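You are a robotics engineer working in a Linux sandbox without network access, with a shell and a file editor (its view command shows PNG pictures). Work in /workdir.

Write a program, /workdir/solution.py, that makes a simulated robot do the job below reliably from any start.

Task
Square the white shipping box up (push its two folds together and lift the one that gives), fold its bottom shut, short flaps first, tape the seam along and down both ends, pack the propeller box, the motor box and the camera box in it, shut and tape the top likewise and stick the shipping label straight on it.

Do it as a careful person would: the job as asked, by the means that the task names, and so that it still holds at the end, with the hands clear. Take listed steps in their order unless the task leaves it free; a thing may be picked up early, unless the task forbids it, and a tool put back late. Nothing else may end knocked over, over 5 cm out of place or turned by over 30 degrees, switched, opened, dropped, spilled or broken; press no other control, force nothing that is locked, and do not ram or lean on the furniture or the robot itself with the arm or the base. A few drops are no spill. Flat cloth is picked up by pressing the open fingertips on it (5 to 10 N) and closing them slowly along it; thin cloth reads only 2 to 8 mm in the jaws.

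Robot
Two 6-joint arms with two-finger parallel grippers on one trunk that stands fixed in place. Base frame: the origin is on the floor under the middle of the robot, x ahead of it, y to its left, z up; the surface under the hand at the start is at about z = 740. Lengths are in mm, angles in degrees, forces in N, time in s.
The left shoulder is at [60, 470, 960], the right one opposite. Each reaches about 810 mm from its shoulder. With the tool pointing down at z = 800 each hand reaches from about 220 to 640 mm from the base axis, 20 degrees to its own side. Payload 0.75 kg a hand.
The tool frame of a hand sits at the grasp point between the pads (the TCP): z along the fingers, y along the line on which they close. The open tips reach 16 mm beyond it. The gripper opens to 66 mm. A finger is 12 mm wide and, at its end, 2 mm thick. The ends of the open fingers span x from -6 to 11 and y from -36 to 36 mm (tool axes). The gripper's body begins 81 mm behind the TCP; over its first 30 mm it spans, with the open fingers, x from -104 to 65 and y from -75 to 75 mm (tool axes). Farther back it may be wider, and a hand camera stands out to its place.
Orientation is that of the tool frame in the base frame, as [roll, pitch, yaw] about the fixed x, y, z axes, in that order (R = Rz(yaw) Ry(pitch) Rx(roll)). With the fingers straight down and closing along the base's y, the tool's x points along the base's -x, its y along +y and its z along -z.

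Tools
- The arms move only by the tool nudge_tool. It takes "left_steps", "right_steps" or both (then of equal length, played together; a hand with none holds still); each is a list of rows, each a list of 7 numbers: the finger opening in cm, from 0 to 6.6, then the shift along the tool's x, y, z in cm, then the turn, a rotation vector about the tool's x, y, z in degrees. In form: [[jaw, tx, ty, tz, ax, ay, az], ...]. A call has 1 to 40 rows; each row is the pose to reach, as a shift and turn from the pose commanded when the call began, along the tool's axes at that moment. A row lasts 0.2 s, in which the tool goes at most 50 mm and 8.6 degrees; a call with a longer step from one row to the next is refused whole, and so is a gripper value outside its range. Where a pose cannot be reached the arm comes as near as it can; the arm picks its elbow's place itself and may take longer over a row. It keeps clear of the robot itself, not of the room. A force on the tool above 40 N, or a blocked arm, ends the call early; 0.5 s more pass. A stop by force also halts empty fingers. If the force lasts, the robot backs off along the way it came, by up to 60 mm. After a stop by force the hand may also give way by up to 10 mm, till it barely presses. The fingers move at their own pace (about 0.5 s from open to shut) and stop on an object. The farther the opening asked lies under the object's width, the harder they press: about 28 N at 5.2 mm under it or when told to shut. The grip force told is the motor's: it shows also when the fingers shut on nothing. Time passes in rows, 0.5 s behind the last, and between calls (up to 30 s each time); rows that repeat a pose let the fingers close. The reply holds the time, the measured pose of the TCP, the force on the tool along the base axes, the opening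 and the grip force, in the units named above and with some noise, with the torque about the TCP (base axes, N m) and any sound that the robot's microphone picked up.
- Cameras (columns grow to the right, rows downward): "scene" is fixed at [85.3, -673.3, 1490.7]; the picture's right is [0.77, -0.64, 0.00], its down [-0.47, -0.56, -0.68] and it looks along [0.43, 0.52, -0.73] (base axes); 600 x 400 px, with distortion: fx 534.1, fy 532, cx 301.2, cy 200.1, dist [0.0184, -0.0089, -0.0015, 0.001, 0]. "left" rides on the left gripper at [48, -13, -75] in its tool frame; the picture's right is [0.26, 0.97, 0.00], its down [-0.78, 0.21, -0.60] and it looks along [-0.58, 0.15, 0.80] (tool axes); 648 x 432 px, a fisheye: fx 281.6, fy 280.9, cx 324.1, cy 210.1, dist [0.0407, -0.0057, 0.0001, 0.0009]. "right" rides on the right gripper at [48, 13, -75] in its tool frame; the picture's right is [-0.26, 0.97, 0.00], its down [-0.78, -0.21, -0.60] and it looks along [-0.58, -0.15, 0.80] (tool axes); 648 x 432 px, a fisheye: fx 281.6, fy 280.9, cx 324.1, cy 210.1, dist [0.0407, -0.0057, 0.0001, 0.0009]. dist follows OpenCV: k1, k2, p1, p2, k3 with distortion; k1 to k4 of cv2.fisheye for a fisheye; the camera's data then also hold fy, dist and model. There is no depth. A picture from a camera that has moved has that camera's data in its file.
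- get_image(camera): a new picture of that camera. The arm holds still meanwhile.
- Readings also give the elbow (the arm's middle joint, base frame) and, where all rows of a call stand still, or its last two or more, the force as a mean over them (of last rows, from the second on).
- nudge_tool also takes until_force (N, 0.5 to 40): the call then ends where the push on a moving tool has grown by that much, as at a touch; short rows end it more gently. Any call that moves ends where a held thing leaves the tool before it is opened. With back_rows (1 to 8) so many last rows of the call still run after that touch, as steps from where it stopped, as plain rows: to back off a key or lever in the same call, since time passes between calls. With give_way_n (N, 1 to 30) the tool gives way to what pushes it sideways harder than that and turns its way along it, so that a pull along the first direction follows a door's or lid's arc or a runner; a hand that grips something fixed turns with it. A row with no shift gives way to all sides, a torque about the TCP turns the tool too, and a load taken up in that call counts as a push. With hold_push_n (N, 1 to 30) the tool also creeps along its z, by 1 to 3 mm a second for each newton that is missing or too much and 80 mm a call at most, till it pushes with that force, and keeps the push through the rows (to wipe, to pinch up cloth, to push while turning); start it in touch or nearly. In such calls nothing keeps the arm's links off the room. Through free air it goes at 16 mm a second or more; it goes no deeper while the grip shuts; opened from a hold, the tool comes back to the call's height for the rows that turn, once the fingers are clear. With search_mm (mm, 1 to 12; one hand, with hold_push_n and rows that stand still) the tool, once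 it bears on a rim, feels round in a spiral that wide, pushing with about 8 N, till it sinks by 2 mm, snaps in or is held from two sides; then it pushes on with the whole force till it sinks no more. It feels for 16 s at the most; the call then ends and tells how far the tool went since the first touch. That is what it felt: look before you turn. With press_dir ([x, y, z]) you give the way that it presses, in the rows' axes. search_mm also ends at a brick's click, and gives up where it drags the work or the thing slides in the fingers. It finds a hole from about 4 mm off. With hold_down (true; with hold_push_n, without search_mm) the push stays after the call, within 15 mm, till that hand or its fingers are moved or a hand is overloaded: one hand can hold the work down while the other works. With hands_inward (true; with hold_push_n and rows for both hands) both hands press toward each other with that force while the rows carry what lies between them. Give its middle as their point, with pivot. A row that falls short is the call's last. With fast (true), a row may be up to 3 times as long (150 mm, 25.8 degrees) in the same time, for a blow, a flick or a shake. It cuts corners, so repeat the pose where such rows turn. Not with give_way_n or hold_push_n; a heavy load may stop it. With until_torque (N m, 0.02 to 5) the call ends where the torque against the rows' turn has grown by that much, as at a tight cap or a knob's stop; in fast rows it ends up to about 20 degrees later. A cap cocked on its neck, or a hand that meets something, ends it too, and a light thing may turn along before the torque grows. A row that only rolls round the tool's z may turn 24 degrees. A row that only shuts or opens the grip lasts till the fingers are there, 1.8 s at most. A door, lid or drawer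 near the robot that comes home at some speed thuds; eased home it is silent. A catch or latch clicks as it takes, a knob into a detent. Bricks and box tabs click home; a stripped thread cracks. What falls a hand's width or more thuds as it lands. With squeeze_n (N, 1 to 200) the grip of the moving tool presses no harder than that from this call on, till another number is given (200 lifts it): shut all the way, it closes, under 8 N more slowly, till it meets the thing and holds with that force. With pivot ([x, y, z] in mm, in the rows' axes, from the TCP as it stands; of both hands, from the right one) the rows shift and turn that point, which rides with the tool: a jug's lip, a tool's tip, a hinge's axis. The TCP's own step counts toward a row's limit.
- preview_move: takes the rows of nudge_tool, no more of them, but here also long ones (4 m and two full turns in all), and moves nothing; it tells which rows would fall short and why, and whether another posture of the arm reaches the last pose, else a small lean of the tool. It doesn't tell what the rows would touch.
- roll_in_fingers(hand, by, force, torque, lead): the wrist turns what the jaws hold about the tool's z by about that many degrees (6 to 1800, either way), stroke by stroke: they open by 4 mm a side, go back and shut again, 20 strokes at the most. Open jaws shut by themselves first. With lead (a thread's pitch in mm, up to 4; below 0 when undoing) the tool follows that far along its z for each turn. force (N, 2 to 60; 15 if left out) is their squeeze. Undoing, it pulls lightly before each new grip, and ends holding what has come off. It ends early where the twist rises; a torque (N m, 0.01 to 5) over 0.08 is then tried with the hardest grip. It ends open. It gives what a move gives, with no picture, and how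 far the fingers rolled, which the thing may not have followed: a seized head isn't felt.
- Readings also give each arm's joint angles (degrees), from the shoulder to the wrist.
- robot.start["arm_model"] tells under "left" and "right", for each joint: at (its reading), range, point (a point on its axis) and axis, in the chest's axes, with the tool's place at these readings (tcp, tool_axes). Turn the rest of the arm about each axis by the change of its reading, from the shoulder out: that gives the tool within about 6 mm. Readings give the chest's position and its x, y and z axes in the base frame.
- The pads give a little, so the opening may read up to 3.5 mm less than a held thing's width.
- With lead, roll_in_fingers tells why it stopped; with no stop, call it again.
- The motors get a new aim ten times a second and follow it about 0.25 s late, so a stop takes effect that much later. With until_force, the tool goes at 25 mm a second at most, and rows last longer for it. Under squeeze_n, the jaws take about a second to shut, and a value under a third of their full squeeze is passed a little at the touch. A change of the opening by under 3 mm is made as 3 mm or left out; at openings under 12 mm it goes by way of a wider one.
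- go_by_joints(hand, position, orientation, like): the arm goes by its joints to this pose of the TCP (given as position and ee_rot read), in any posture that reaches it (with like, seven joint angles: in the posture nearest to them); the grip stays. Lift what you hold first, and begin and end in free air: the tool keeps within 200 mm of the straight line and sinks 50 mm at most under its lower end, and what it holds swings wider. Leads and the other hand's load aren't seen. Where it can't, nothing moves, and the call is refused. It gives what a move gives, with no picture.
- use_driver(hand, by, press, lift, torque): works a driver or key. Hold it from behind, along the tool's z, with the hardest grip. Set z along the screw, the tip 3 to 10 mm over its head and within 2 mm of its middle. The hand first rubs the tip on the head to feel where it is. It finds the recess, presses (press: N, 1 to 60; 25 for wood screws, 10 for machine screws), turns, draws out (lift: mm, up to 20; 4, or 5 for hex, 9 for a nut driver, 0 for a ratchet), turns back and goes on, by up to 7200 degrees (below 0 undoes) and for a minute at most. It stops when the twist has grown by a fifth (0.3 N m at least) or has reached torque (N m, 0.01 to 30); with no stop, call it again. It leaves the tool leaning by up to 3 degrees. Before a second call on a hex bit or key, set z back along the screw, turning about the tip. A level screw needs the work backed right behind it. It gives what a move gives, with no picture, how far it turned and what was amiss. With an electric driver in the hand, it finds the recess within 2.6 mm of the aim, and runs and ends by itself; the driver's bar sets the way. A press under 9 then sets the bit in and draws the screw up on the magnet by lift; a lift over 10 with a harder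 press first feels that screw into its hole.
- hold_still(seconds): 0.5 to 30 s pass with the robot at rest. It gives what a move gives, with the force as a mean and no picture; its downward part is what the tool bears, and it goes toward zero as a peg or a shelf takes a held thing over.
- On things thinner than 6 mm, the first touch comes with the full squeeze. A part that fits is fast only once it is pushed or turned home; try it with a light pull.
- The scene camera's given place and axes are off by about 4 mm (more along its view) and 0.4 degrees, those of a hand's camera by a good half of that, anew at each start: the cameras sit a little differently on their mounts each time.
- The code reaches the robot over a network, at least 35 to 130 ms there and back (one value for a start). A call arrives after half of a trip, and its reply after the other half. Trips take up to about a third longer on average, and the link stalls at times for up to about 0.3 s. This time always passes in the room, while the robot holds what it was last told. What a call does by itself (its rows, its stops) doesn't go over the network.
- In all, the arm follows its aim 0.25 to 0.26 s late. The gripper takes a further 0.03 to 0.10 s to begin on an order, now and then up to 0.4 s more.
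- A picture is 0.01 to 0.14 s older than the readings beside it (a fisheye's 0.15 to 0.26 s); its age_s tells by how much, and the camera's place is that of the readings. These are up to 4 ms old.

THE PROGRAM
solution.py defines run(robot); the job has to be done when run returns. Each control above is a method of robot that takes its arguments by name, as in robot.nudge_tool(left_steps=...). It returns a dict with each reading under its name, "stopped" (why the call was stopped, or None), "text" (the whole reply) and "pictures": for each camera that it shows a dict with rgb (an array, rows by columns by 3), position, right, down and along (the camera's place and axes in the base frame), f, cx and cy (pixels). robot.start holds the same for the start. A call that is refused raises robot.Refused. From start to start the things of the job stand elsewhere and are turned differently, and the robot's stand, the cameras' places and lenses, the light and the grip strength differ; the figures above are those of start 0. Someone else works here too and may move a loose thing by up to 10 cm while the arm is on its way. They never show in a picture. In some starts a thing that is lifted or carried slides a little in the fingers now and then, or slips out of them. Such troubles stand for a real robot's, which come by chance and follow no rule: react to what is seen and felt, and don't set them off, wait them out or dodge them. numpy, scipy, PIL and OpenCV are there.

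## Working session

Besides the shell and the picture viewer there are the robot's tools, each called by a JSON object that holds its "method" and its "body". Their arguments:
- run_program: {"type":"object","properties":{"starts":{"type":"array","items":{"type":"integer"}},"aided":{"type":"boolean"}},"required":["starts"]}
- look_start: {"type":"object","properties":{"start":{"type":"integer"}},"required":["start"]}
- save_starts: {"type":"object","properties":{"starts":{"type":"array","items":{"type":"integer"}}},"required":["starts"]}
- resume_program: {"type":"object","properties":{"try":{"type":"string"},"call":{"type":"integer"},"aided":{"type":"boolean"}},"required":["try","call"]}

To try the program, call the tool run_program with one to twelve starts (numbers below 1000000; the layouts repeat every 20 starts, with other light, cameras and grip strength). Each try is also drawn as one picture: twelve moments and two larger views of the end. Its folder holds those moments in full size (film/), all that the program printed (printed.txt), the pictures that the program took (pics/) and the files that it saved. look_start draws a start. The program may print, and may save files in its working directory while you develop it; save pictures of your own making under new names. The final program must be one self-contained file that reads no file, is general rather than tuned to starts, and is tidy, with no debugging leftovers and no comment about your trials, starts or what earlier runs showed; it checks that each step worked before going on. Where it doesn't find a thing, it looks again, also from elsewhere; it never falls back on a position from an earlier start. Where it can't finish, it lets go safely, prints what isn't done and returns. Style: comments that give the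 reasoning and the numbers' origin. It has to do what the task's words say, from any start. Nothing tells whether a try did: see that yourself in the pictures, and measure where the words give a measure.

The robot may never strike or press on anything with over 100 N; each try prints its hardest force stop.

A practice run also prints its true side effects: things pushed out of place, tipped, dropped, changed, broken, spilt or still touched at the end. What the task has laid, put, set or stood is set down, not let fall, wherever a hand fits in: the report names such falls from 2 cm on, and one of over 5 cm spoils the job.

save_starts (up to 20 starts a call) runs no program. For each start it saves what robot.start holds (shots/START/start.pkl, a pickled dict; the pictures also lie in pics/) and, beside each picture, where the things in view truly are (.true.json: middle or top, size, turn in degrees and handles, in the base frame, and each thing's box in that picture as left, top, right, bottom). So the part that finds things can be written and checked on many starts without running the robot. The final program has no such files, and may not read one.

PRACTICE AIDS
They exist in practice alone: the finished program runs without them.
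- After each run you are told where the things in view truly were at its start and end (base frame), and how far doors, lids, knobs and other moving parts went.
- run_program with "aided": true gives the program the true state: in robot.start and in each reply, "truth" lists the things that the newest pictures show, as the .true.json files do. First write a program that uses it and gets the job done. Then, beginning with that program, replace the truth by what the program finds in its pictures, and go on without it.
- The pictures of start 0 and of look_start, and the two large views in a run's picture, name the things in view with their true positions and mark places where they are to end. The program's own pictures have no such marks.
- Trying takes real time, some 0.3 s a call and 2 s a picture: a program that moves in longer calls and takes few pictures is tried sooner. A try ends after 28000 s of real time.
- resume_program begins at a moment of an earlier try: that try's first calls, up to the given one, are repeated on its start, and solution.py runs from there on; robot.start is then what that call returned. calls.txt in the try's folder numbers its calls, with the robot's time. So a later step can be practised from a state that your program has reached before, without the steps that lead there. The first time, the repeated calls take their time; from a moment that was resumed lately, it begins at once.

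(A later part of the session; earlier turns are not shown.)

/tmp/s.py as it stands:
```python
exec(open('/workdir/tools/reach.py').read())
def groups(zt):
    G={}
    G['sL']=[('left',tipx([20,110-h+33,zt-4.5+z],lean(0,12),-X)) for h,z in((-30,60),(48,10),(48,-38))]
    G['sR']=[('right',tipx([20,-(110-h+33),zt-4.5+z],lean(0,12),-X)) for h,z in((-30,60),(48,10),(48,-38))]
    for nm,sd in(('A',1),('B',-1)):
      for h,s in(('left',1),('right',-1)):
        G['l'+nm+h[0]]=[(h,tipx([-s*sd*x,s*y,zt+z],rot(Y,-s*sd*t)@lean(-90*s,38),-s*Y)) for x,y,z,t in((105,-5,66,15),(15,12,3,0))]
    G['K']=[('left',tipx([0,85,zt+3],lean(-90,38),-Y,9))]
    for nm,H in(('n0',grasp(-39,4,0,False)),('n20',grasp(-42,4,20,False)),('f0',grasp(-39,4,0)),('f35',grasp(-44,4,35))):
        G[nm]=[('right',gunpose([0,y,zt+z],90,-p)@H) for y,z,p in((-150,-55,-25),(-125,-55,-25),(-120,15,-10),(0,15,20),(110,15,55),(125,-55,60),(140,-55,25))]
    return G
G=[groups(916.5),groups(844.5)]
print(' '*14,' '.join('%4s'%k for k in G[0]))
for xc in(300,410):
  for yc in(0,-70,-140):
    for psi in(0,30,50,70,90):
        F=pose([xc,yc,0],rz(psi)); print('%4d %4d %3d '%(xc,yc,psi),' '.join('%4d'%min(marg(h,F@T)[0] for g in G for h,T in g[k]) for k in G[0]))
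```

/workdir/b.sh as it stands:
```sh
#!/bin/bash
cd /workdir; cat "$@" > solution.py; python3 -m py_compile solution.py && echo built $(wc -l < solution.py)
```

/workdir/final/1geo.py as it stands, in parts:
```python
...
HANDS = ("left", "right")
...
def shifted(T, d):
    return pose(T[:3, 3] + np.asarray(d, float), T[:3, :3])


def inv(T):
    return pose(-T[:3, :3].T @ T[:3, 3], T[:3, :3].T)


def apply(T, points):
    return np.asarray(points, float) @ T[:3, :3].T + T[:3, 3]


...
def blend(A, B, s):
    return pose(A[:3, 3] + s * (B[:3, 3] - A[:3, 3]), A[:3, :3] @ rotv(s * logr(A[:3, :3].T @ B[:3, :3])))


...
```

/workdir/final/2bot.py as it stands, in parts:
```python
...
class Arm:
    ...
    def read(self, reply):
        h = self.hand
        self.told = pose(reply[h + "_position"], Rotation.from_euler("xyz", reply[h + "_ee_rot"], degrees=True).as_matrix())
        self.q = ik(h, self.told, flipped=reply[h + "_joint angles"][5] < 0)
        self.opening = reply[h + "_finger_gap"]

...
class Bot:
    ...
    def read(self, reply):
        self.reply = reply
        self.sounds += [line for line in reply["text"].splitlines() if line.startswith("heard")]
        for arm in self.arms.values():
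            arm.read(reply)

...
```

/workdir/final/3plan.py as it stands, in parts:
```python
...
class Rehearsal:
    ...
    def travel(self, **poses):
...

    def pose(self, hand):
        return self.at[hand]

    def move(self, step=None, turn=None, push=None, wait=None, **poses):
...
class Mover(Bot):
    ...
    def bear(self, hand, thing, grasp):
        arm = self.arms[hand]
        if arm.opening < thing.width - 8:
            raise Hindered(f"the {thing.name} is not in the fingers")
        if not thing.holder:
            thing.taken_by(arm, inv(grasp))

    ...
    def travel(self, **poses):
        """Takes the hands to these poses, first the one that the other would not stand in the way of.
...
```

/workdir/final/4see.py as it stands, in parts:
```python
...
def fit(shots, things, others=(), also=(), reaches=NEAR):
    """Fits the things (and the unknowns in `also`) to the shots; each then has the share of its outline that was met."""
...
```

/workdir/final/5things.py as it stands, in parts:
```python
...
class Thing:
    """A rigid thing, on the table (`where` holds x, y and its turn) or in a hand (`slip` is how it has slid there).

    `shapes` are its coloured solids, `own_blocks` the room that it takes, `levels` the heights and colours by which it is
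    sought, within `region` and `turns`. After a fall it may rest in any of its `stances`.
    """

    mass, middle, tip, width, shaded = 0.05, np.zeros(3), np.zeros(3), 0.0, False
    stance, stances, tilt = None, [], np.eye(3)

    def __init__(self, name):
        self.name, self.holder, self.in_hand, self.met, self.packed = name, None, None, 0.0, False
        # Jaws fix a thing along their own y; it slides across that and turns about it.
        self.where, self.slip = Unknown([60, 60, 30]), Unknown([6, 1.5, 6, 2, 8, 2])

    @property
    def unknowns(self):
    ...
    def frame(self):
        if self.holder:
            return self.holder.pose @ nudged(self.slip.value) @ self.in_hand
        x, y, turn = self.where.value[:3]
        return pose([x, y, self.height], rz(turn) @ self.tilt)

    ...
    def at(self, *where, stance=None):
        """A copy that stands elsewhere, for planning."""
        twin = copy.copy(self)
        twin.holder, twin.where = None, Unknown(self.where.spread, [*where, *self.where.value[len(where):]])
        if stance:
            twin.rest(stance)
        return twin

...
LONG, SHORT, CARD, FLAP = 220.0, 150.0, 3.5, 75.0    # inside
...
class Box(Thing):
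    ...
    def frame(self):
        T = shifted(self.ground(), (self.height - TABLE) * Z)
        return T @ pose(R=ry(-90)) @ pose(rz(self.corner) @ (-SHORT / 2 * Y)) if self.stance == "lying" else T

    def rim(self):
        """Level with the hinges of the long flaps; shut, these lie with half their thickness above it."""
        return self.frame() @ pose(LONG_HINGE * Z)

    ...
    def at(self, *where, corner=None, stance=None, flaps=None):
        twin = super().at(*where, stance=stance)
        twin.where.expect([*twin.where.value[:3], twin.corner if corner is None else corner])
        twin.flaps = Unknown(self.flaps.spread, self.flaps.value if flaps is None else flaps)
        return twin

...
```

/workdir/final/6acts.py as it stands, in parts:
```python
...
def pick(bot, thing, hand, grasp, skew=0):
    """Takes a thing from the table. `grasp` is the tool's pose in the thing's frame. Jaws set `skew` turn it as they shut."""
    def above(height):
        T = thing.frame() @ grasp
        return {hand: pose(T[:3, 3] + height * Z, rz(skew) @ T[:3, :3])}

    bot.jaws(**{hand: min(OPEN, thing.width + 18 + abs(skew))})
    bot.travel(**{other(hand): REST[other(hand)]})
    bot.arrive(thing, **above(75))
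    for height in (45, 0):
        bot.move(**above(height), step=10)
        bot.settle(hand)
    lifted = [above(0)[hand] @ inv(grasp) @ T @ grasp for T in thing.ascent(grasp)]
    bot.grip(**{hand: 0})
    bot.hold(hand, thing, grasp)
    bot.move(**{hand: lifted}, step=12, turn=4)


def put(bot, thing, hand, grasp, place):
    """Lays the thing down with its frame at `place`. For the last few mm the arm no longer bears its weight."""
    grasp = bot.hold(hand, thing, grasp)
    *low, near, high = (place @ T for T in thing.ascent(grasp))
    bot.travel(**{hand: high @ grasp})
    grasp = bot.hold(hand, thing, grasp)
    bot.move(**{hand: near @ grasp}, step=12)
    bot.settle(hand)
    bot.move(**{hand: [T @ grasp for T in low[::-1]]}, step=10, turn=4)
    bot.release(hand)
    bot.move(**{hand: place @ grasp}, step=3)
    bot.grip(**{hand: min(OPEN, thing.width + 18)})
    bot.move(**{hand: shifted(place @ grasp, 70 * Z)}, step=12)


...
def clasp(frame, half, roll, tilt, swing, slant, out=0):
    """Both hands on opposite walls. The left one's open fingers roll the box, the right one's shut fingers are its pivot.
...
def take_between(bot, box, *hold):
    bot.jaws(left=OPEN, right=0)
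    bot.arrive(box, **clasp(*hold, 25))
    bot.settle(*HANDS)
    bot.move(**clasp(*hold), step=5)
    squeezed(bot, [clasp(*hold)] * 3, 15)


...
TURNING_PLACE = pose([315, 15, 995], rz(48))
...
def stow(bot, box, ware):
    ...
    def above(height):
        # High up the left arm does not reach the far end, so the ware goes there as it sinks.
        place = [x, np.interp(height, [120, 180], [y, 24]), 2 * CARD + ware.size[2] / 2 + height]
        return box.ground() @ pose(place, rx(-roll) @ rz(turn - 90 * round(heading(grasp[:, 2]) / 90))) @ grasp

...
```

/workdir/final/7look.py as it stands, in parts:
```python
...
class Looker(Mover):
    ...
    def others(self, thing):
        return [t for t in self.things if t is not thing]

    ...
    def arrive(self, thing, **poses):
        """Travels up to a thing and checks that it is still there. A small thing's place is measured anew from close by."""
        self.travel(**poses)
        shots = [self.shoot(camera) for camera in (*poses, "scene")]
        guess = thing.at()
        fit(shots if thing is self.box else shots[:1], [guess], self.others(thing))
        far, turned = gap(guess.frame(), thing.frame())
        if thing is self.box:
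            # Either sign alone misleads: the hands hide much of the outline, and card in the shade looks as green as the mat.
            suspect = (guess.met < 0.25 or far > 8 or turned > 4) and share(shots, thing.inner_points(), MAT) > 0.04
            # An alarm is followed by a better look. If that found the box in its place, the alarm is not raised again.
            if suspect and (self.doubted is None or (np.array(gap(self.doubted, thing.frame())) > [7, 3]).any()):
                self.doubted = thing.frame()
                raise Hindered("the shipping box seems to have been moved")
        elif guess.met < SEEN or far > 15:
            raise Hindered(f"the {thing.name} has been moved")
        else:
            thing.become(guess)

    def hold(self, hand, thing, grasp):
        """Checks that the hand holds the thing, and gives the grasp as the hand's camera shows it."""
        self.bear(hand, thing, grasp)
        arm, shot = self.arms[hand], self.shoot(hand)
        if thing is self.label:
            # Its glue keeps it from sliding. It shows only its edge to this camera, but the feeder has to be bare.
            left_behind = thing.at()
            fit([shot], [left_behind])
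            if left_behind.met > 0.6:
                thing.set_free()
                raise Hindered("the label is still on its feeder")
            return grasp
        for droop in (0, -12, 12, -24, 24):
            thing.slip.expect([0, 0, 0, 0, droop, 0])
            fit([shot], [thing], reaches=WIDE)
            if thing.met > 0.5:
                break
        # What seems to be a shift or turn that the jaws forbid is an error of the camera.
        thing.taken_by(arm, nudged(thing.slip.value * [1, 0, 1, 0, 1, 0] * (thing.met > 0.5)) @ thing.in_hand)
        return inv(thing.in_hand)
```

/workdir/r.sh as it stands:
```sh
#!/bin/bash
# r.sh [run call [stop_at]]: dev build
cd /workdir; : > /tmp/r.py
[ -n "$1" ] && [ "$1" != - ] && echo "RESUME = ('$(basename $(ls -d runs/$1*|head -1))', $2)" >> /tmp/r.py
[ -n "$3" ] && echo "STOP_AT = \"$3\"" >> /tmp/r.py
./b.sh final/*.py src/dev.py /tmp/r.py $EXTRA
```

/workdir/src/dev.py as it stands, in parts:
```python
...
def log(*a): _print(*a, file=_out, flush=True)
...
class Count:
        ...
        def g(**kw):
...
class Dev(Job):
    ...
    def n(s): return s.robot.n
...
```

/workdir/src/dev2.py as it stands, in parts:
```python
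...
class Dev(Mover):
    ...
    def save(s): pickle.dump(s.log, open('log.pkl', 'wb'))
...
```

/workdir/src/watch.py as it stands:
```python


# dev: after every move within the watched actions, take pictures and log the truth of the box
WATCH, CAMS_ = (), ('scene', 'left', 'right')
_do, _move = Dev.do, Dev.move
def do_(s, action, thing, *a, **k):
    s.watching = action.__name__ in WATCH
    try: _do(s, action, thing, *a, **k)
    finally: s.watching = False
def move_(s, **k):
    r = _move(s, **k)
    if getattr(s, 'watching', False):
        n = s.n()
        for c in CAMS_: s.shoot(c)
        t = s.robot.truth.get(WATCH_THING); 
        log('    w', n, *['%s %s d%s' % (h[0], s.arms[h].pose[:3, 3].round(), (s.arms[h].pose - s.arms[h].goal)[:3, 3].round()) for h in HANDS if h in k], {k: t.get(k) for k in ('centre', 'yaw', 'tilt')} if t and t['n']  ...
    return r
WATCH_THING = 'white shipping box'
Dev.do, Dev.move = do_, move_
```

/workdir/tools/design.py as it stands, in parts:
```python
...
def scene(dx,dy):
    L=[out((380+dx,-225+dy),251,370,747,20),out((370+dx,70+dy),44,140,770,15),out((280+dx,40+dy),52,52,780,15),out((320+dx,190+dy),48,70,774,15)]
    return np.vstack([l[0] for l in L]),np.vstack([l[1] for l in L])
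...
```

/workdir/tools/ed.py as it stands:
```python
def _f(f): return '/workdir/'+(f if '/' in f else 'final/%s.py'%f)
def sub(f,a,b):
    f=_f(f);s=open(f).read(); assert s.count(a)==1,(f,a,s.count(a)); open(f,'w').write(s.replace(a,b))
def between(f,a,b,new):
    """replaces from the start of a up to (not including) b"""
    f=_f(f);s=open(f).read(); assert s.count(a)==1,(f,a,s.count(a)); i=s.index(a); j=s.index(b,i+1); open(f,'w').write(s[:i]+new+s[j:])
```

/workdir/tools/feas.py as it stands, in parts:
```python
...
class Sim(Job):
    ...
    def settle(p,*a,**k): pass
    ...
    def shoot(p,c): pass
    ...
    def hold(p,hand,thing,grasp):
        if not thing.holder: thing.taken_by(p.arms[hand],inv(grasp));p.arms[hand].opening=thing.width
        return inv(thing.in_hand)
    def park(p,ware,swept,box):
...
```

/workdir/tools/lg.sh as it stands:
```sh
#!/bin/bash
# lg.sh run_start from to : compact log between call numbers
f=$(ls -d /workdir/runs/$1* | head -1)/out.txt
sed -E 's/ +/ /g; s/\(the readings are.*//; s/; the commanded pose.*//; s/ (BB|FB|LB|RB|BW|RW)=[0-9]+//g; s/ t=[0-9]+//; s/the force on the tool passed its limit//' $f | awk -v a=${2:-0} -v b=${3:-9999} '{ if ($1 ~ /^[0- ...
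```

View /workdir/v/m.png

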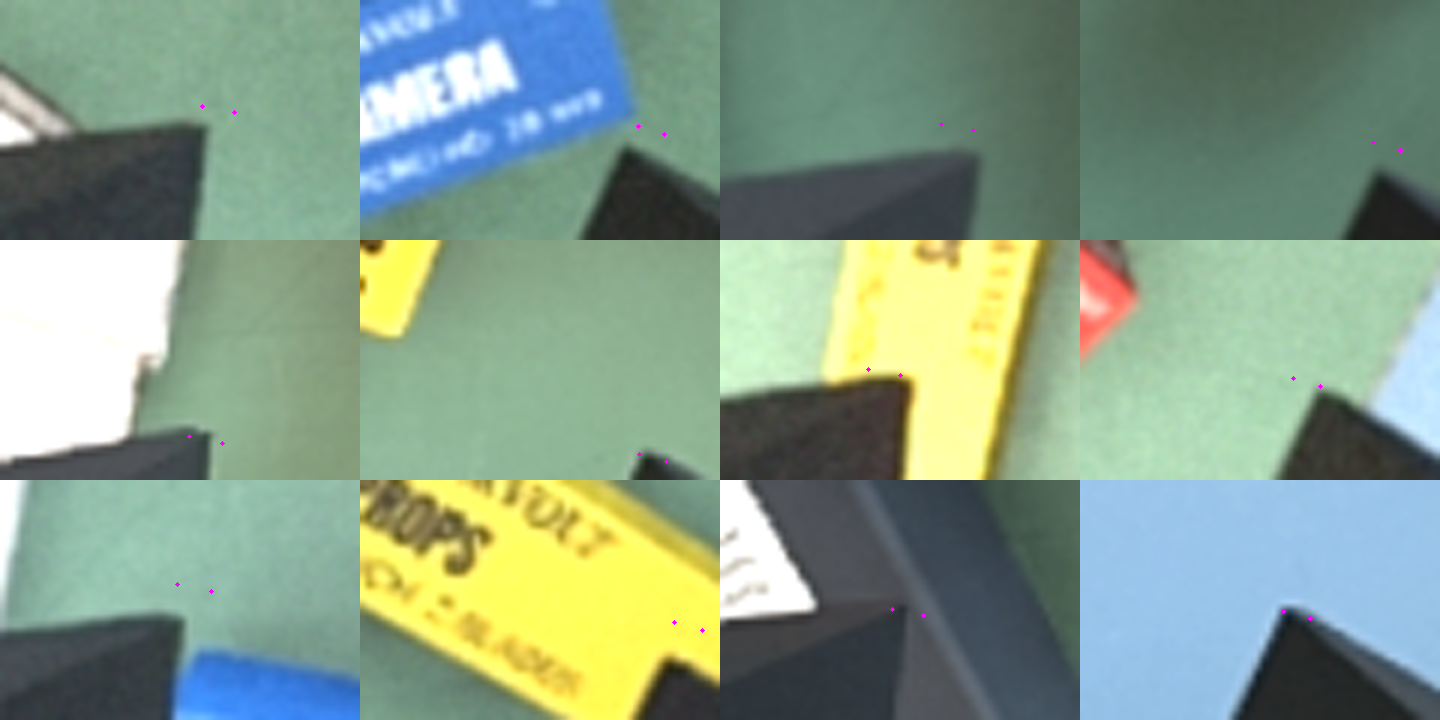

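```bash
cd /workdir && python3 - <<'E'
exec(open('/workdir/tools/ed.py').read())
sub('5things','''    mass, middle, tip, width, shaded = 0.05, np.zeros(3), np.zeros(3), 0.0, False
''','''    mass, middle, tip, width, shaded, sunk = 0.05, np.zeros(3), np.zeros(3), 0.0, False, 0.0
''')
sub('7look','''        self.bear(hand, thing, grasp)
        arm, shot = self.arms[hand], self.shoot(hand)
''','''        on_table = not thing.holder
        self.bear(hand, thing, grasp)
        arm, shot = self.arms[hand], self.shoot(hand)
''')
sub('7look','''        return inv(thing.in_hand)''','''        # If it seems to be sunk into the table, the hand is higher than reckoned and has to set it down lower.
        thing.sunk = thing.height - thing.frame()[2, 3] if on_table else thing.sunk
        return inv(thing.in_hand)''')
sub('6acts','''    grasp = bot.hold(hand, thing, grasp)
    *low, near''','''    grasp, place = bot.hold(hand, thing, grasp), shifted(place, -thing.sunk * Z)
    *low, near''')
sub('6acts','2 * CARD + ware.size[2] / 2 + height]','2 * CARD + ware.size[2] / 2 - ware.sunk + height]')
sub('7look','''        """Travels up to a thing and checks that it is still there. A small thing's place is measured anew from close by."""
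        self.travel(**poses)
        shots = [self.shoot(camera) for camera in (*poses, "scene")]
        guess = thing.at()
        fit(shots if thing is self.box else shots[:1], [guess], self.others(thing))
''','''        self.travel(**poses)
        self.check(thing, *poses)

    def check(self, thing, *hands):
        """Checks that a thing is still there. A small thing's place is measured anew from close by."""
        shots, guess = [self.shoot(camera) for camera in hands + ("scene",) * (thing is self.box)], thing.at()
        fit(shots, [guess], self.others(thing))
''')
sub('3plan','''    def pose(self, hand):
        return self.at[hand]
''','''    def check(self, thing, *hands):
        pass

    def pose(self, hand):
        return self.at[hand]
''')
sub('6acts','''    for height in (45, 0):
        bot.move(**above(height), step=10)
        bot.settle(hand)
''','''    bot.move(**above(45), step=10)
    bot.settle(hand)
    bot.check(thing, hand)
    bot.move(**above(0), step=10)
    bot.settle(hand)
''')
E
cat > /tmp/y.py <<'E'
WATCH, CAMS_ = ('flip','shove'), ('scene',)
_sq = squeezed
def squeezed(bot, clasps, force, **how):
    if isinstance(bot, Rehearsal) or len(clasps) < 7: return _sq(bot, clasps, force, **how)
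    k = 2 if len(clasps) < 10 else 10
    for i in range(0, len(clasps), k): _sq(bot, clasps[i:i + k], force, **how)
E
EXTRA="src/watch.py /tmp/y.py" ./r.sh 116_start50 540 "bend the long top flaps out"
```

```text
built 2581
```

{"method": "resume_program", "body": {"try": "116_start50", "call": 540, "aided": true}}

```text
start 50: the program ran to its end; ended at 1100 s after 97 calls; force stops 0; side effects: none; picture: runs/117_start50/film.png
truly, at the start (base frame, mm): white shipping box middle [383.0, -180.0, 742.0], turned -90.0 degrees; propeller box middle [393.0, 55.0, 755.0], turned -88.0 degrees; white shipping box inside top [338.0, -180.0, 818.0], turned -90.0 degrees; motor box middle [300.0, 5.0, 760.0], turned -86.0 degrees; camera box middle [284.0, 125.0, 757.0], turned -41.0 degrees; shipping label middle [515.0, 85.0, 815.0], turned -90.0 degrees; white shipping box back top flap middle [472.0, -330.0, 751.0], turned to 0.0 degrees (shut 90.0, open 0.0); white shipping box back wall middle [383.0, -330.0, 751.0], turned to 178.0 degrees (shut 90.0, open 0.0); white shipping box front top flap middle [472.0, -180.0, 742.0], turned to 0.0 degrees (shut 90.0, open 0.0); white shipping box left top flap middle [468.0, -145.0, 748.0], turned to 0.0 degrees (shut 90.0, open 0.0); white shipping box left wall middle [383.0, -145.0, 748.0], turned to 2.0 degrees (shut 90.0, open 0.0); white shipping box back bottom flap middle [294.0, -330.0, 751.0], turned to 0.0 degrees (shut 90.0, open 0.0); label feeder middle [541.0, 85.0, 777.0], turned -90.0 degrees; white shipping box front bottom flap middle [294.0, -180.0, 742.0], turned to 0.0 degrees (shut 90.0, open 0.0); white shipping box left bottom flap middle [298.0, -145.0, 748.0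], turned to 0.0 degrees (shut 90.0, open 0.0); blue tape gun middle [419.0, -566.0, 769.0], turned 10.0 degrees
truly, at the end (base frame, mm): white shipping box middle [346.0, -118.0, 792.0], turned 164.0 degrees; propeller box middle [307.0, 283.0, 755.0], turned 1.0 degrees; white shipping box inside top [367.0, -44.0, 748.0], turned 164.0 degrees; motor box middle [432.0, 283.0, 760.0], turned 1.0 degrees; camera box middle [514.0, 244.0, 757.0], turned 45.0 degrees; shipping label middle [515.0, 85.0, 815.0], turned -90.0 degrees; white shipping box front top flap middle [346.0, -117.0, 881.0], turned to 1.4 degrees (shut 90.0, open 0.0); white shipping box right top flap middle [256.0, -12.0, 877.0], turned to -0.0 degrees (shut 90.0, open 0.0); white shipping box back top flap middle [382.0, 31.0, 881.0], turned to 0.2 degrees (shut 90.0, open 0.0); white shipping box left top flap middle [471.0, -74.0, 877.0], turned to 0.0 degrees (shut 90.0, open 0.0); white shipping box right wall middle [256.0, -12.0, 793.0], turned to 87.4 degrees (shut 90.0, open 0.0); white shipping box back wall middle [382.0, 32.0, 793.0], turned to 92.6 degrees (shut 90.0, open 0.0); white shipping box left wall middle [471.0, -74.0, 793.0], turned to 87.4 degrees (shut 90.0, open 0.0); white shipping box right bottom flap middle [293.0, -21.0, 746.0], turned to 89.8 degrees (shut 90.0, open 0.0); white shipping box left bottom flap middle [434.0, -65.0, 746.0], turned to 89.8 degrees (shut 90.0, open 0.0); white shipping box front bottom flap middle [356.0, -81.0, 742.0], turned to 90.1 degrees (shut 90.0, open 0.0)
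truly, parts that move: white shipping box back top flap turns from 90 (shut) to 0 (open) degrees: 0 at the start, -0.4 to 1.4 on the way, 0.2 at the end; white shipping box back wall turns from 90 (shut) to 0 (open) degrees: 178 at the start, 49.1 to 178 on the way, 92.6 at the end; white shipping box front top flap turns from 90 (shut) to 0 (open) degrees: 0 at the start, 0 to 3.1 on the way, 1.4 at the end; white shipping box left top flap turns from 90 (shut) to 0 (open) degrees: 0 at the start, 0 to 0 on the way, 0 at the end; white shipping box left wall turns from 90 (shut) to 0 (open) degrees: 2 at the start, 2 to 130.9 on the way, 87.4 at the end; white shipping box back bottom flap turns from 90 (shut) to 0 (open) degrees: 0 at the start, -2 to 90.5 on the way, 89.9 at the end; white shipping box front bottom flap turns from 90 (shut) to 0 (open) degrees: 0 at the start, -1.2 to 90.4 on the way, 90.1 at the end; white shipping box left bottom flap turns from 90 (shut) to 0 (open) degrees: 0 at the start, -1.1 to 154.8 on the way, 89.8 at the end
```

```bash
cd /workdir && W=170 tools/lg.sh 117_start50
```

```text
STEP 540 turn the box over cpu=1
 540 flip shippi room 14 (50, -30) [360. -45. 75. 87.6]
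 w 551 l [422. 24. 841.] d[ 1. 2. -3.] r [ 291. -110. 846.] d[-1. -0. -2.] {'centre': [305.0, -99.0, 866.0], 'yaw': -42.0, 'tilt': 90}
 w 553 l [421. 24. 841.] d[ 1. 1. -3.] r [ 292. -112. 847.] d[ 1. -2. -0.] {'centre': [306.0, -101.0, 867.0], 'yaw': -42.0, 'tilt': 90}
 w 555 l [418. 27. 878.] d[ 1. 0. -6.] r [ 288. -109. 885.] d[ 0. -2. -3.] {'centre': [303.0, -95.0, 905.0], 'yaw': -42.0, 'tilt': 93}
 w 557 l [410. 42. 924.] d[ 1. -0. -4.] r [278. -95. 933.] d[ 0. -3. -2.] {'centre': [291.0, -80.0, 953.0], 'yaw': -42.0, 'tilt': 92}
 w 559 l [391. 68. 969.] d[-0. -1. -2.] r [260. -68. 981.] d[-1. -2. -1.] {'centre': [286.0, -66.0, 923.0], 'yaw': 138.0, 'tilt': 90}
 w 561 l [378. 85. 988.] d[ 0. -1. -3.] r [ 249. -51. 1005.] d[-0. -2. -1.] {'centre': [274.0, -49.0, 947.0], 'yaw': 138.0, 'tilt': 91}
 w 563 l [384. 82. 992.] d[ 4. -2. -2.] r [ 248. -49. 1005.] d[-1. 0. -1.] {'centre': [303.0, -74.0, 983.0], 'yaw': 139.0, 'tilt': 91}
 w 565 l [382. 82. 996.] d[ 1. -1. -0.] r [ 248. -50. 1004.] d[-1. -1. -2.] {'centre': [296.0, -66.0, 1034.0], 'yaw': -42.0, 'tilt': 91}
 w 567 l [379. 84. 996.] d[ 1. -1. -2.] r [ 248. -51. 1004.] d[-1. -1. -2.] {'centre': [258.0, -32.0, 1049.0], 'yaw': -41.0, 'tilt': 92}
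 w 569 l [383. 76. 972.] d[ 2. -0. -4.] r [270. -73. 984.] d[-1. 0. 2.] {'centre': [279.0, -52.0, 1028.0], 'yaw': -34.0, 'tilt': 95}
 w 571 l [386. 61. 926.] d[ 3. 1. -4.] r [ 304. -106. 935.] d[-1. 2. 2.] {'centre': [303.0, -82.0, 976.0], 'yaw': -22.0, 'tilt': 94}
 w 573 l [387. 49. 880.] d[ 3. 1. -3.] r [ 326. -125. 885.] d[0. 0. 1.] {'centre': [324.0, -104.0, 926.0], 'yaw': -15.0, 'tilt': 94}
 w 575 l [384. 47. 856.] d[ 0. 2. -2.] r [ 330. -129. 860.] d[-1. 0. -0.] {'centre': [326.0, -108.0, 900.0], 'yaw': -13.0, 'tilt': 93}
 w 577 l [383. 46. 830.] d[-1. 1. -5.] r [ 332. -130. 836.] d[-1. 0. -1.] {'centre': [335.0, -112.0, 878.0], 'yaw': -14.0, 'tilt': 92}
 w 579 l [386. 45. 833.] d[ 2. 0. -2.] r [ 334. -131. 836.] d[ 2. -1. -1.] {'centre': [336.0, -113.0, 878.0], 'yaw': -14.0, 'tilt': 91}
 w 581 l [392. 69. 835.] d[ 1. -0. -3.] r [ 327. -152. 842.] d[1. 2. 2.] {'centre': [340.0, -113.0, 866.0], 'yaw': -14.0, 'tilt': 90}
 588 look on flaps [358.6 -43.2 75.5 87.5] fl [90. 90. 89. 90.] met 0.75 | off [-3.7 -3.7 -0.5] yaw -14.0 tilt 90 LW=87
STEP 588 turn the box over cpu=9
 588 flip shippi room 16 (50, -45) [360. -45. 75. 87.5]
 w 600 l [385. 51. 841.] d[ 2. 2. -3.] r [ 328. -129. 844.] d[ 0. -0. -1.] {'centre': [340.0, -114.0, 866.0], 'yaw': -17.0, 'tilt': 90}
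 w 602 l [384. 51. 840.] d[ 1. 1. -4.] r [ 327. -127. 848.] d[-1. 1. 3.] {'centre': [339.0, -112.0, 871.0], 'yaw': -16.0, 'tilt': 92}
 w 604 l [380. 53. 878.] d[-3. 0. -6.] r [ 326. -126. 886.] d[ 2. -3. -1.] {'centre': [339.0, -110.0, 907.0], 'yaw': -16.0, 'tilt': 94}
 w 606 l [382. 64. 925.] d[-1. 1. -4.] r [ 305. -108. 932.] d[ 1. -2. -3.] {'centre': [318.0, -93.0, 954.0], 'yaw': -22.0, 'tilt': 93}
 w 608 l [382. 78. 969.] d[ 1. 0. -2.] r [271. -75. 981.] d[ 1. -2. -2.] {'centre': [285.0, -60.0, 1002.0], 'yaw': -34.0, 'tilt': 92}
 w 610 l [378. 86. 990.] d[ 0. 1. -1.] r [ 250. -52. 1004.] d[ 2. -3. -2.] {'centre': [265.0, -39.0, 1026.0], 'yaw': -42.0, 'tilt': 91}
 w 612 l [382. 84. 993.] d[ 1. 0. -0.] r [ 250. -51. 1005.] d[ 1. -2. -1.] {'centre': [248.0, -23.0, 1009.0], 'yaw': -42.0, 'tilt': 90}
 w 614 l [381. 84. 994.] d[ 1. 0. -3.] r [ 249. -50. 1004.] d[ 0. -1. -2.] {'centre': [250.0, -27.0, 981.0], 'yaw': 138.0, 'tilt': 91}
 w 616 l [380. 85. 994.] d[ 1. 0. -5.] r [ 248. -50. 1005.] d[-1. -0. -1.] {'centre': [267.0, -42.0, 970.0], 'yaw': 139.0, 'tilt': 92}
 w 618 l [383. 77. 974.] d[ 2. 0. -3.] r [269. -73. 980.] d[-1. -0. -2.] {'centre': [288.0, -64.0, 945.0], 'yaw': 146.0, 'tilt': 91}
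 w 620 l [385. 62. 927.] d[ 1. 2. -4.] r [ 305. -106. 930.] d[ 1. 1. -3.] {'centre': [322.0, -95.0, 894.0], 'yaw': 157.0, 'tilt': 92}
 w 622 l [383. 50. 880.] d[-1. 2. -2.] r [ 323. -124. 883.] d[-1. 0. -0.] {'centre': [340.0, -113.0, 847.0], 'yaw': 164.0, 'tilt': 93}
 w 624 l [385. 46. 856.] d[ 1. 1. -2.] r [ 327. -129. 858.] d[-1. -0. -0.] {'centre': [346.0, -118.0, 822.0], 'yaw': 165.0, 'tilt': 93}
 w 626 l [383. 46. 833.] d[-1. 1. -2.] r [ 328. -130. 836.] d[-1. -0. 1.] {'centre': [348.0, -119.0, 801.0], 'yaw': 165.0, 'tilt': 92}
 w 628 l [387. 44. 835.] d[ 3. -0. -0.] r [ 329. -131. 833.] d[ 1. -2. -1.] {'centre': [347.0, -119.0, 795.0], 'yaw': 165.0, 'tilt': 91}
 w 630 l [391. 69. 834.] d[ 0. 1. -4.] r [ 322. -153. 837.] d[ 0. 1. -0.] {'centre': [346.0, -118.0, 792.0], 'yaw': 164.0, 'tilt': 90}
 share (5, 2, 8) 54 0.00
 share (5, 2, 8) 54 0.00
 637 look on bottom [360.2 -45.2 73.9 92.7] fl [ 0. -0. 1. 4.] met 0.70 | off [-3.7 -1.8 0.2] yaw 164.0 tilt 90 LW=87
STEP 637 bend the long top flaps out cpu=19
END 637 cpu=19
```

```bash
cd /workdir && cat > src/scan_flip.py <<'E'
# dev: holds the box at the turning place, shifts the right hand sideways and tests whether a roll of the left hand is followed
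def state(s):
    s.shoot('scene'); tr = s.robot.truth; g = lambda k: np.array(tr['white shipping box' + k]['centre'], float) if tr.get('white shipping box' + k, {}).get('n', 0) == s.n() else None
    f = [g(k) for k in ('', ' back wall')]; a = [g(k) for k in (' front bottom flap', ' back bottom flap')]
    out = []
    for w, b in zip(f, a):
        if w is not None and b is not None:
            d = inv(TURNING_PLACE)[:3, :3] @ (b - w); out.append('roll %.0f' % np.degrees(np.arctan2(d[1], d[2])) + ' at %s' % apply(inv(TURNING_PLACE), w).round())
    return ' '.join(out[:1]) + ' F %.0f %.0f' % tuple(np.linalg.norm(s.reply[h + '_force']) for h in HANDS)
def flip(bot, box, target, tilt, swing):
    if isinstance(bot, Rehearsal): return _flip(bot, box, target, tilt, swing)
    half, start = SHORT / 2 + CARD, box.rim() @ pose(-82 * Z)
    def way(shares):
        frames = [shifted(blend(start, TURNING_PLACE, s * s), (s - s * s) * (TURNING_PLACE - start)[2, 3] * Z) for s in shares]
        return [clasp(T, half, 0, tilt * (1 - s * s), swing + (-30 - swing) * s, 45 + 15 * s) for T, s in zip(frames, shares)]
    def top(roll, dy, dz=0):
        c = clasp(TURNING_PLACE, half, roll, 0, -30, 60); c['right'] = shifted(c['right'], TURNING_PLACE[:3, :3] @ [0, dy, dz]); return c
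    for N, offs in SCAN:
        take_between(bot, box, start, half, 0, tilt, swing, 45)
        squeezed(bot, [clasp(start, half, 0, tilt, swing, 45)] * 3, N); log('   N', N, state(bot))
        for c in way(np.linspace(0.1, 1, 7)): squeezed(bot, [c], N, step=10, turn=4); log('     up', state(bot))
        for dy in offs:
            squeezed(bot, [top(0, dy)], N, step=2, wait=2); a = state(bot)
            squeezed(bot, [top(-r, dy) for r in (6, 12, 18)], N); b = state(bot)
            squeezed(bot, [top(-r, dy) for r in (12, 6, 0)], N); log('   dy', dy, a, '|', b)
        raise SystemExit
E
sed -i '1a _flip = flip' src/scan_flip.py; echo 'WAYS[flip] = WAYS[_flip]' >> src/scan_flip.py
echo 'SCAN=[(22,(0,-4,-8,-12,0,4,8,12,16))]' > /tmp/y.py; EXTRA="src/scan_flip.py /tmp/y.py" ./r.sh 116_start50 540
```

```text
built 2584
```

{"method": "resume_program", "body": {"try": "116_start50", "call": 540, "aided": true}}

```text
start 50: the program ran to its end; ended at 1037 s after 74 calls; force stops 0; side effects: parcel is still touched; parcel back is still touched; picture: runs/118_start50/film.png
truly, at the start (base frame, mm): white shipping box middle [383.0, -180.0, 742.0], turned -90.0 degrees; propeller box middle [393.0, 55.0, 755.0], turned -88.0 degrees; white shipping box inside top [338.0, -180.0, 818.0], turned -90.0 degrees; motor box middle [300.0, 5.0, 760.0], turned -86.0 degrees; camera box middle [284.0, 125.0, 757.0], turned -41.0 degrees; shipping label middle [515.0, 85.0, 815.0], turned -90.0 degrees; white shipping box back top flap middle [472.0, -330.0, 751.0], turned to 0.0 degrees (shut 90.0, open 0.0); white shipping box back wall middle [383.0, -330.0, 751.0], turned to 178.0 degrees (shut 90.0, open 0.0); white shipping box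 front top flap middle [472.0, -180.0, 742.0], turned to 0.0 degrees (shut 90.0, open 0.0); white shipping box left top flap middle [468.0, -145.0, 748.0], turned to 0.0 degrees (shut 90.0, open 0.0); white shipping box left wall middle [383.0, -145.0, 748.0], turned to 2.0 degrees (shut 90.0, open 0.0); white shipping box back bottom flap middle [294.0, -330.0, 751.0], turned to 0.0 degrees (shut 90.0, open 0.0); label feeder middle [541.0, 85.0, 777.0], turned -90.0 degrees; white shipping box front bottom flap middle [294.0, -180.0, 742.0], turned to 0.0 degrees (shut 90.0, open 0.0); white shipping box left bottom flap middle [298.0, -145.0, 748.0], turned to 0.0 degrees (shut 90.0, open 0.0); blue tape gun middle [419.0, -566.0, 769.0], turned 10.0 degrees
truly, at the end (base frame, mm): white shipping box middle [259.0, -35.0, 1024.0], turned -42.0 degrees; propeller box middle [307.0, 283.0, 755.0], turned 1.0 degrees; white shipping box inside top [308.0, 25.0, 1068.0], turned -42.0 degrees; motor box middle [432.0, 283.0, 760.0], turned 1.0 degrees; camera box middle [514.0, 244.0, 757.0], turned 45.0 degrees; shipping label middle [515.0, 85.0, 815.0], turned -90.0 degrees; white shipping box back wall middle [367.0, 74.0, 1024.0], turned to 92.6 degrees (shut 90.0, open 0.0); white shipping box back top flap middle [373.0, 68.0, 936.0], turned to 0.3 degrees (shut 90.0, open 0.0); white shipping box front top flap middle [265.0, -41.0, 936.0], turned to 0.6 degrees (shut 90.0, open 0.0); white shipping box front bottom flap middle [282.0, -3.0, 1074.0], turned to 90.2 degrees (shut 90.0, open 0.0); white shipping box back bottom flap middle [338.0, 50.0, 1075.0], turned to 90.0 degrees (shut 90.0, open 0.0); white shipping box left bottom flap middle [255.0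, 71.0, 1063.0], turned to 91.4 degrees (shut 90.0, open 0.0); white shipping box left wall middle [231.0, 94.0, 1014.0], turned to 87.4 degrees (shut 90.0, open 0.0); white shipping box left top flap middle [236.0, 89.0, 929.0], turned to 0.0 degrees (shut 90.0, open 0.0); label feeder middle [541.0, 85.0, 777.0], turned -90.0 degrees; green clip-in battery middle [380.0, 447.0, 754.0], turned -90.0 degrees
truly, parts that move: white shipping box back top flap turns from 90 (shut) to 0 (open) degrees: 0 at the start, 0 to 0.3 on the way, 0.3 at the end; white shipping box back wall turns from 90 (shut) to 0 (open) degrees: 178 at the start, 92.6 to 178 on the way, 92.6 at the end; white shipping box front top flap turns from 90 (shut) to 0 (open) degrees: 0 at the start, 0 to 0.8 on the way, 0.6 at the end; white shipping box left top flap turns from 90 (shut) to 0 (open) degrees: 0 at the start, 0 to 0 on the way, 0 at the end; white shipping box left wall turns from 90 (shut) to 0 (open) degrees: 2 at the start, 2 to 87.5 on the way, 87.4 at the end; white shipping box back bottom flap turns from 90 (shut) to 0 (open) degrees: 0 at the start, 0 to 90.3 on the way, 90 at the end; white shipping box front bottom flap turns from 90 (shut) to 0 (open) degrees: 0 at the start, 0 to 90.3 on the way, 90.2 at the end; white shipping box left bottom flap turns from 90 (shut) to 0 (open) degrees: 0 at the start, 0 to 91.5 on the way, 91.4 at the end
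```

```bash
cd /workdir && W=170 tools/lg.sh 118_start50
```

```text
STEP 540 turn the box over cpu=1
 540 flip shippi room 14 (50, -30) [360. -45. 75. 87.6]
 N 22 roll 0 at [ -91. -70. -129.] F 20 11
 up roll -1 at [ -92. -70. -113.] F 25 12
 up roll 0 at [-93. -65. -93.] F 26 22
 up roll 3 at [-91. -58. -66.] F 28 21
 up roll 4 at [-89. -48. -43.] F 29 20
 up roll 5 at [-85. -34. -20.] F 28 20
 up roll 6 at [-82. -16. 3.] F 26 24
 up roll 6 at [-75. 4. 30.] F 27 29
 dy 0 roll 6 at [-74. 5. 31.] F 26 25 | roll 24 at [-74. 14. 28.] F 23 24
 dy -4 roll 7 at [-75. 4. 31.] F 19 13 | roll 25 at [-75. 12. 28.] F 17 14
 dy -8 roll 6 at [-74. 3. 32.] F 20 13 | roll 24 at [-74. 11. 29.] F 18 11
 dy -12 roll 6 at [-74. 3. 32.] F 22 14 | roll 25 at [-74. 9. 28.] F 17 11
 dy 0 roll 6 at [-75. 6. 31.] F 20 30 | roll 24 at [-74. 14. 27.] F 20 19
 dy 4 roll 6 at [-75. 7. 30.] F 27 29 | roll 25 at [-74. 14. 27.] F 21 31
 dy 8 roll 6 at [-75. 6. 30.] F 26 28 | roll 23 at [-74. 15. 28.] F 24 31
 dy 12 roll 6 at [-75. 7. 28.] F 24 32 | roll 24 at [-73. 17. 29.] F 24 22
 dy 16 roll 6 at [-75. 8. 28.] F 20 30 | roll 25 at [-74. 17. 28.] F 23 31
END 614 cpu=8
```

```bash
cd /workdir && echo 'SCAN=[(15,(0,-4,-8,-12,0,4,8,12,16))]' > /tmp/y.py; sed -i "s/return ' '.join(out\[:1\])/return ' '.join(out[:2])/" src/scan_flip.py; EXTRA="src/scan_flip.py /tmp/y.py" ./r.sh 116_start50 540
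```

```text
built 2584
```

{"method": "resume_program", "body": {"try": "116_start50", "call": 540, "aided": true}}

```text
start 50: the program ran to its end; ended at 1037 s after 74 calls; force stops 0; side effects: parcel back is still touched; parcel back top is still touched; parcel front top is still touched; picture: runs/119_start50/film.png
truly, at the start (base frame, mm): white shipping box middle [383.0, -180.0, 742.0], turned -90.0 degrees; propeller box middle [393.0, 55.0, 755.0], turned -88.0 degrees; white shipping box inside top [338.0, -180.0, 818.0], turned -90.0 degrees; motor box middle [300.0, 5.0, 760.0], turned -86.0 degrees; camera box middle [284.0, 125.0, 757.0], turned -41.0 degrees; shipping label middle [515.0, 85.0, 815.0], turned -90.0 degrees; white shipping box back top flap middle [472.0, -330.0, 751.0], turned to 0.0 degrees (shut 90.0, open 0.0); white shipping box back wall middle [383.0, -330.0, 751.0], turned to 178.0 degrees (shut 90.0, open 0.0); white shipping box front top flap middle [472.0, -180.0, 742.0], turned to 0.0 degrees (shut 90.0, open 0.0); white shipping box left top flap middle [468.0, -145.0, 748.0], turned to 0.0 degrees (shut 90.0, open 0.0); white shipping box left wall middle [383.0, -145.0, 748.0], turned to 2.0 degrees (shut 90.0, open 0.0); white shipping box back bottom flap middle [294.0, -330.0, 751.0], turned to 0.0 degrees (shut 90.0, open 0.0); label feeder middle [541.0, 85.0, 777.0], turned -90.0 degrees; white shipping box front bottom flap middle [294.0, -180.0, 742.0], turned to 0.0 degrees (shut 90.0, open 0.0); white shipping box left bottom flap middle [298.0, -145.0, 748.0], turned to 0.0 degrees (shut 90.0, open 0.0); blue tape gun middle [419.0, -566.0, 769.0], turned 10.0 degrees
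truly, at the end (base frame, mm): white shipping box middle [267.0, -42.0, 946.0], turned 138.0 degrees; propeller box middle [307.0, 283.0, 755.0], turned 1.0 degrees; white shipping box inside top [319.0, 15.0, 901.0], turned 138.0 degrees; motor box middle [432.0, 283.0, 760.0], turned 1.0 degrees; camera box middle [514.0, 244.0, 757.0], turned 45.0 degrees; shipping label middle [515.0, 85.0, 815.0], turned -90.0 degrees; white shipping box front top flap middle [268.0, -42.0, 1034.0], turned to 1.0 degrees (shut 90.0, open 0.0); white shipping box back wall middle [366.0, 76.0, 946.0], turned to 92.5 degrees (shut 90.0, open 0.0); white shipping box back top flap middle [366.0, 75.0, 1035.0], turned to 1.2 degrees (shut 90.0, open 0.0); white shipping box back bottom flap middle [340.0, 48.0, 895.0], turned to 89.9 degrees (shut 90.0, open 0.0); white shipping box front bottom flap middle [293.0, -13.0, 895.0], turned to 90.1 degrees (shut 90.0, open 0.0); white shipping box right top flap middle [235.0, 92.0, 1032.0], turned to -0.0 degrees (shut 90.0, open 0.0); white shipping box right wall middle [234.0, 93.0, 947.0], turned to 87.5 degrees (shut 90.0, open 0.0); white shipping box left bottom flap middle [370.0, -33.0, 898.0], turned to 89.8 degrees (shut 90.0, open 0.0); white shipping box left top flap middle [400.0, -59.0, 1029.0], turned to 0.0 degrees (shut 90.0, open 0.0); white shipping box left wall middle [400.0, -58.0, 944.0], turned to 87.5 degrees (shut 90.0, open 0.0)
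truly, parts that move: white shipping box back top flap turns from 90 (shut) to 0 (open) degrees: 0 at the start, 0 to 1.3 on the way, 1.2 at the end; white shipping box back wall turns from 90 (shut) to 0 (open) degrees: 178 at the start, 92.5 to 178 on the way, 92.5 at the end; white shipping box front top flap turns from 90 (shut) to 0 (open) degrees: 0 at the start, 0 to 1 on the way, 1 at the end; white shipping box left top flap turns from 90 (shut) to 0 (open) degrees: 0 at the start, 0 to 0 on the way, 0 at the end; white shipping box left wall turns from 90 (shut) to 0 (open) degrees: 2 at the start, 2 to 87.5 on the way, 87.5 at the end; white shipping box back bottom flap turns from 90 (shut) to 0 (open) degrees: 0 at the start, 0 to 90.3 on the way, 89.9 at the end; white shipping box front bottom flap turns from 90 (shut) to 0 (open) degrees: 0 at the start, 0 to 90.3 on the way, 90.1 at the end; white shipping box left bottom flap turns from 90 (shut) to 0 (open) degrees: 0 at the start, 0 to 91.5 on the way, 89.8 at the end
```

```bash
cd /workdir && W=170 tools/lg.sh 119_start50
```

```text
STEP 540 turn the box over cpu=1
 540 flip shippi room 14 (50, -30) [360. -45. 75. 87.6]
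 N 15 roll -1 at [ -91. -70. -128.] roll 1 at [ 63. -77. -129.] F 22 9
 up roll 1 at [ -91. -69. -113.] roll 1 at [ 62. -76. -118.] F 14 9
 up roll 2 at [-92. -64. -90.] roll 3 at [ 61. -71. -95.] F 26 14
 up roll 3 at [-89. -56. -66.] roll 3 at [ 64. -64. -69.] F 25 16
 up roll 13 at [-87. -41. -42.] roll 14 at [ 66. -48. -46.] F 24 13
 up roll -179 at [-83. -45. -98.] roll -180 at [ 70. -39. -96.] F 24 16
 up roll -179 at [-80. -26. -72.] roll -180 at [ 73. -20. -71.] F 23 15
 up roll 180 at [-74. -7. -50.] roll -180 at [ 80. -1. -47.] F 23 22
 dy 0 roll -179 at [-73. -7. -49.] roll -180 at [ 80. -1. -47.] F 21 23 | roll -163 at [-73. -22. -44.] roll -163 at [ 81. -15. -44.] F 16 19
 dy -4 roll 179 at [-73. -7. -49.] roll 179 at [ 80. 1. -48.] F 17 10 | roll -163 at [-73. -24. -44.] roll -162 at [ 80. -16. -44.] F 15 9
 dy -8 roll 179 at [-73. -7. -48.] roll -180 at [ 80. 1. -47.] F 15 11 | roll -163 at [-72. -25. -44.] roll -161 at [ 81. -16. -43.] F 15 11
 dy -12 roll 179 at [-74. -7. -48.] roll 179 at [ 79. 0. -48.] F 15 10 | roll -163 at [-72. -25. -45.] roll -162 at [ 81. -16. -43.] F 16 21
 dy 0 roll 180 at [-73. -7. -50.] roll -180 at [ 81. 0. -47.] F 22 26 | roll -162 at [-73. -21. -46.] roll -162 at [ 81. -13. -45.] F 17 21
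 dy 4 roll 180 at [-73. -4. -49.] roll 179 at [ 80. 2. -48.] F 22 24 | roll -162 at [-72. -20. -45.] roll -163 at [ 81. -14. -45.] F 20 16
 dy 8 roll 180 at [-75. -4. -49.] roll 179 at [ 79. 2. -47.] F 23 25 | roll -161 at [-74. -18. -44.] roll -161 at [ 79. -12. -45.] F 18 25
 dy 12 roll 180 at [-74. -5. -49.] roll 179 at [ 81. 1. -47.] F 18 23 | roll -162 at [-74. -19. -42.] roll -161 at [ 79. -13. -44.] F 20 24
 dy 16 roll 179 at [-75. -4. -49.] roll 179 at [ 79. 2. -48.] F 21 24 | roll -161 at [-75. -18. -42.] roll -163 at [ 78. -15. -46.] F 19 20
END 614 cpu=8
```

```bash
cd /workdir && ls runs/119_start50/pics/*scene.png | head -14 | tr '\n' ' '; rm -f v/m.png; python3 - <<'E'
import glob,numpy as np
from PIL import Image
f=sorted(glob.glob('/workdir/runs/119_start50/pics/*scene.png'))
f=[x for x in f if '/000_' not in x]
ims=[np.array(Image.open(x).convert('RGB').crop((0,0,420,360)).resize((504,432))) for x in f[1:7]]
Image.fromarray(np.vstack([np.hstack(ims[:3]),np.hstack(ims[3:])])).save('/workdir/v/m.png')
E
```

```text
runs/119_start50/pics/600_scene.png runs/119_start50/pics/609_scene.png runs/119_start50/pics/611_scene.png runs/119_start50/pics/613_scene.png runs/119_start50/pics/615_scene.png runs/119_start50/pics/617_scene.png runs/119_start50/pics/619_scene.png runs/119_start50/pics/621_scene.png runs/119_start50/pics/623_scene.png runs/119_start50/pics/625_scene.png runs/119_start50/pics/627_scene.png runs/119_start50/pics/630_scene.png runs/119_start50/pics/632_scene.png runs/119_start50/pics/635_scene.png 
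```

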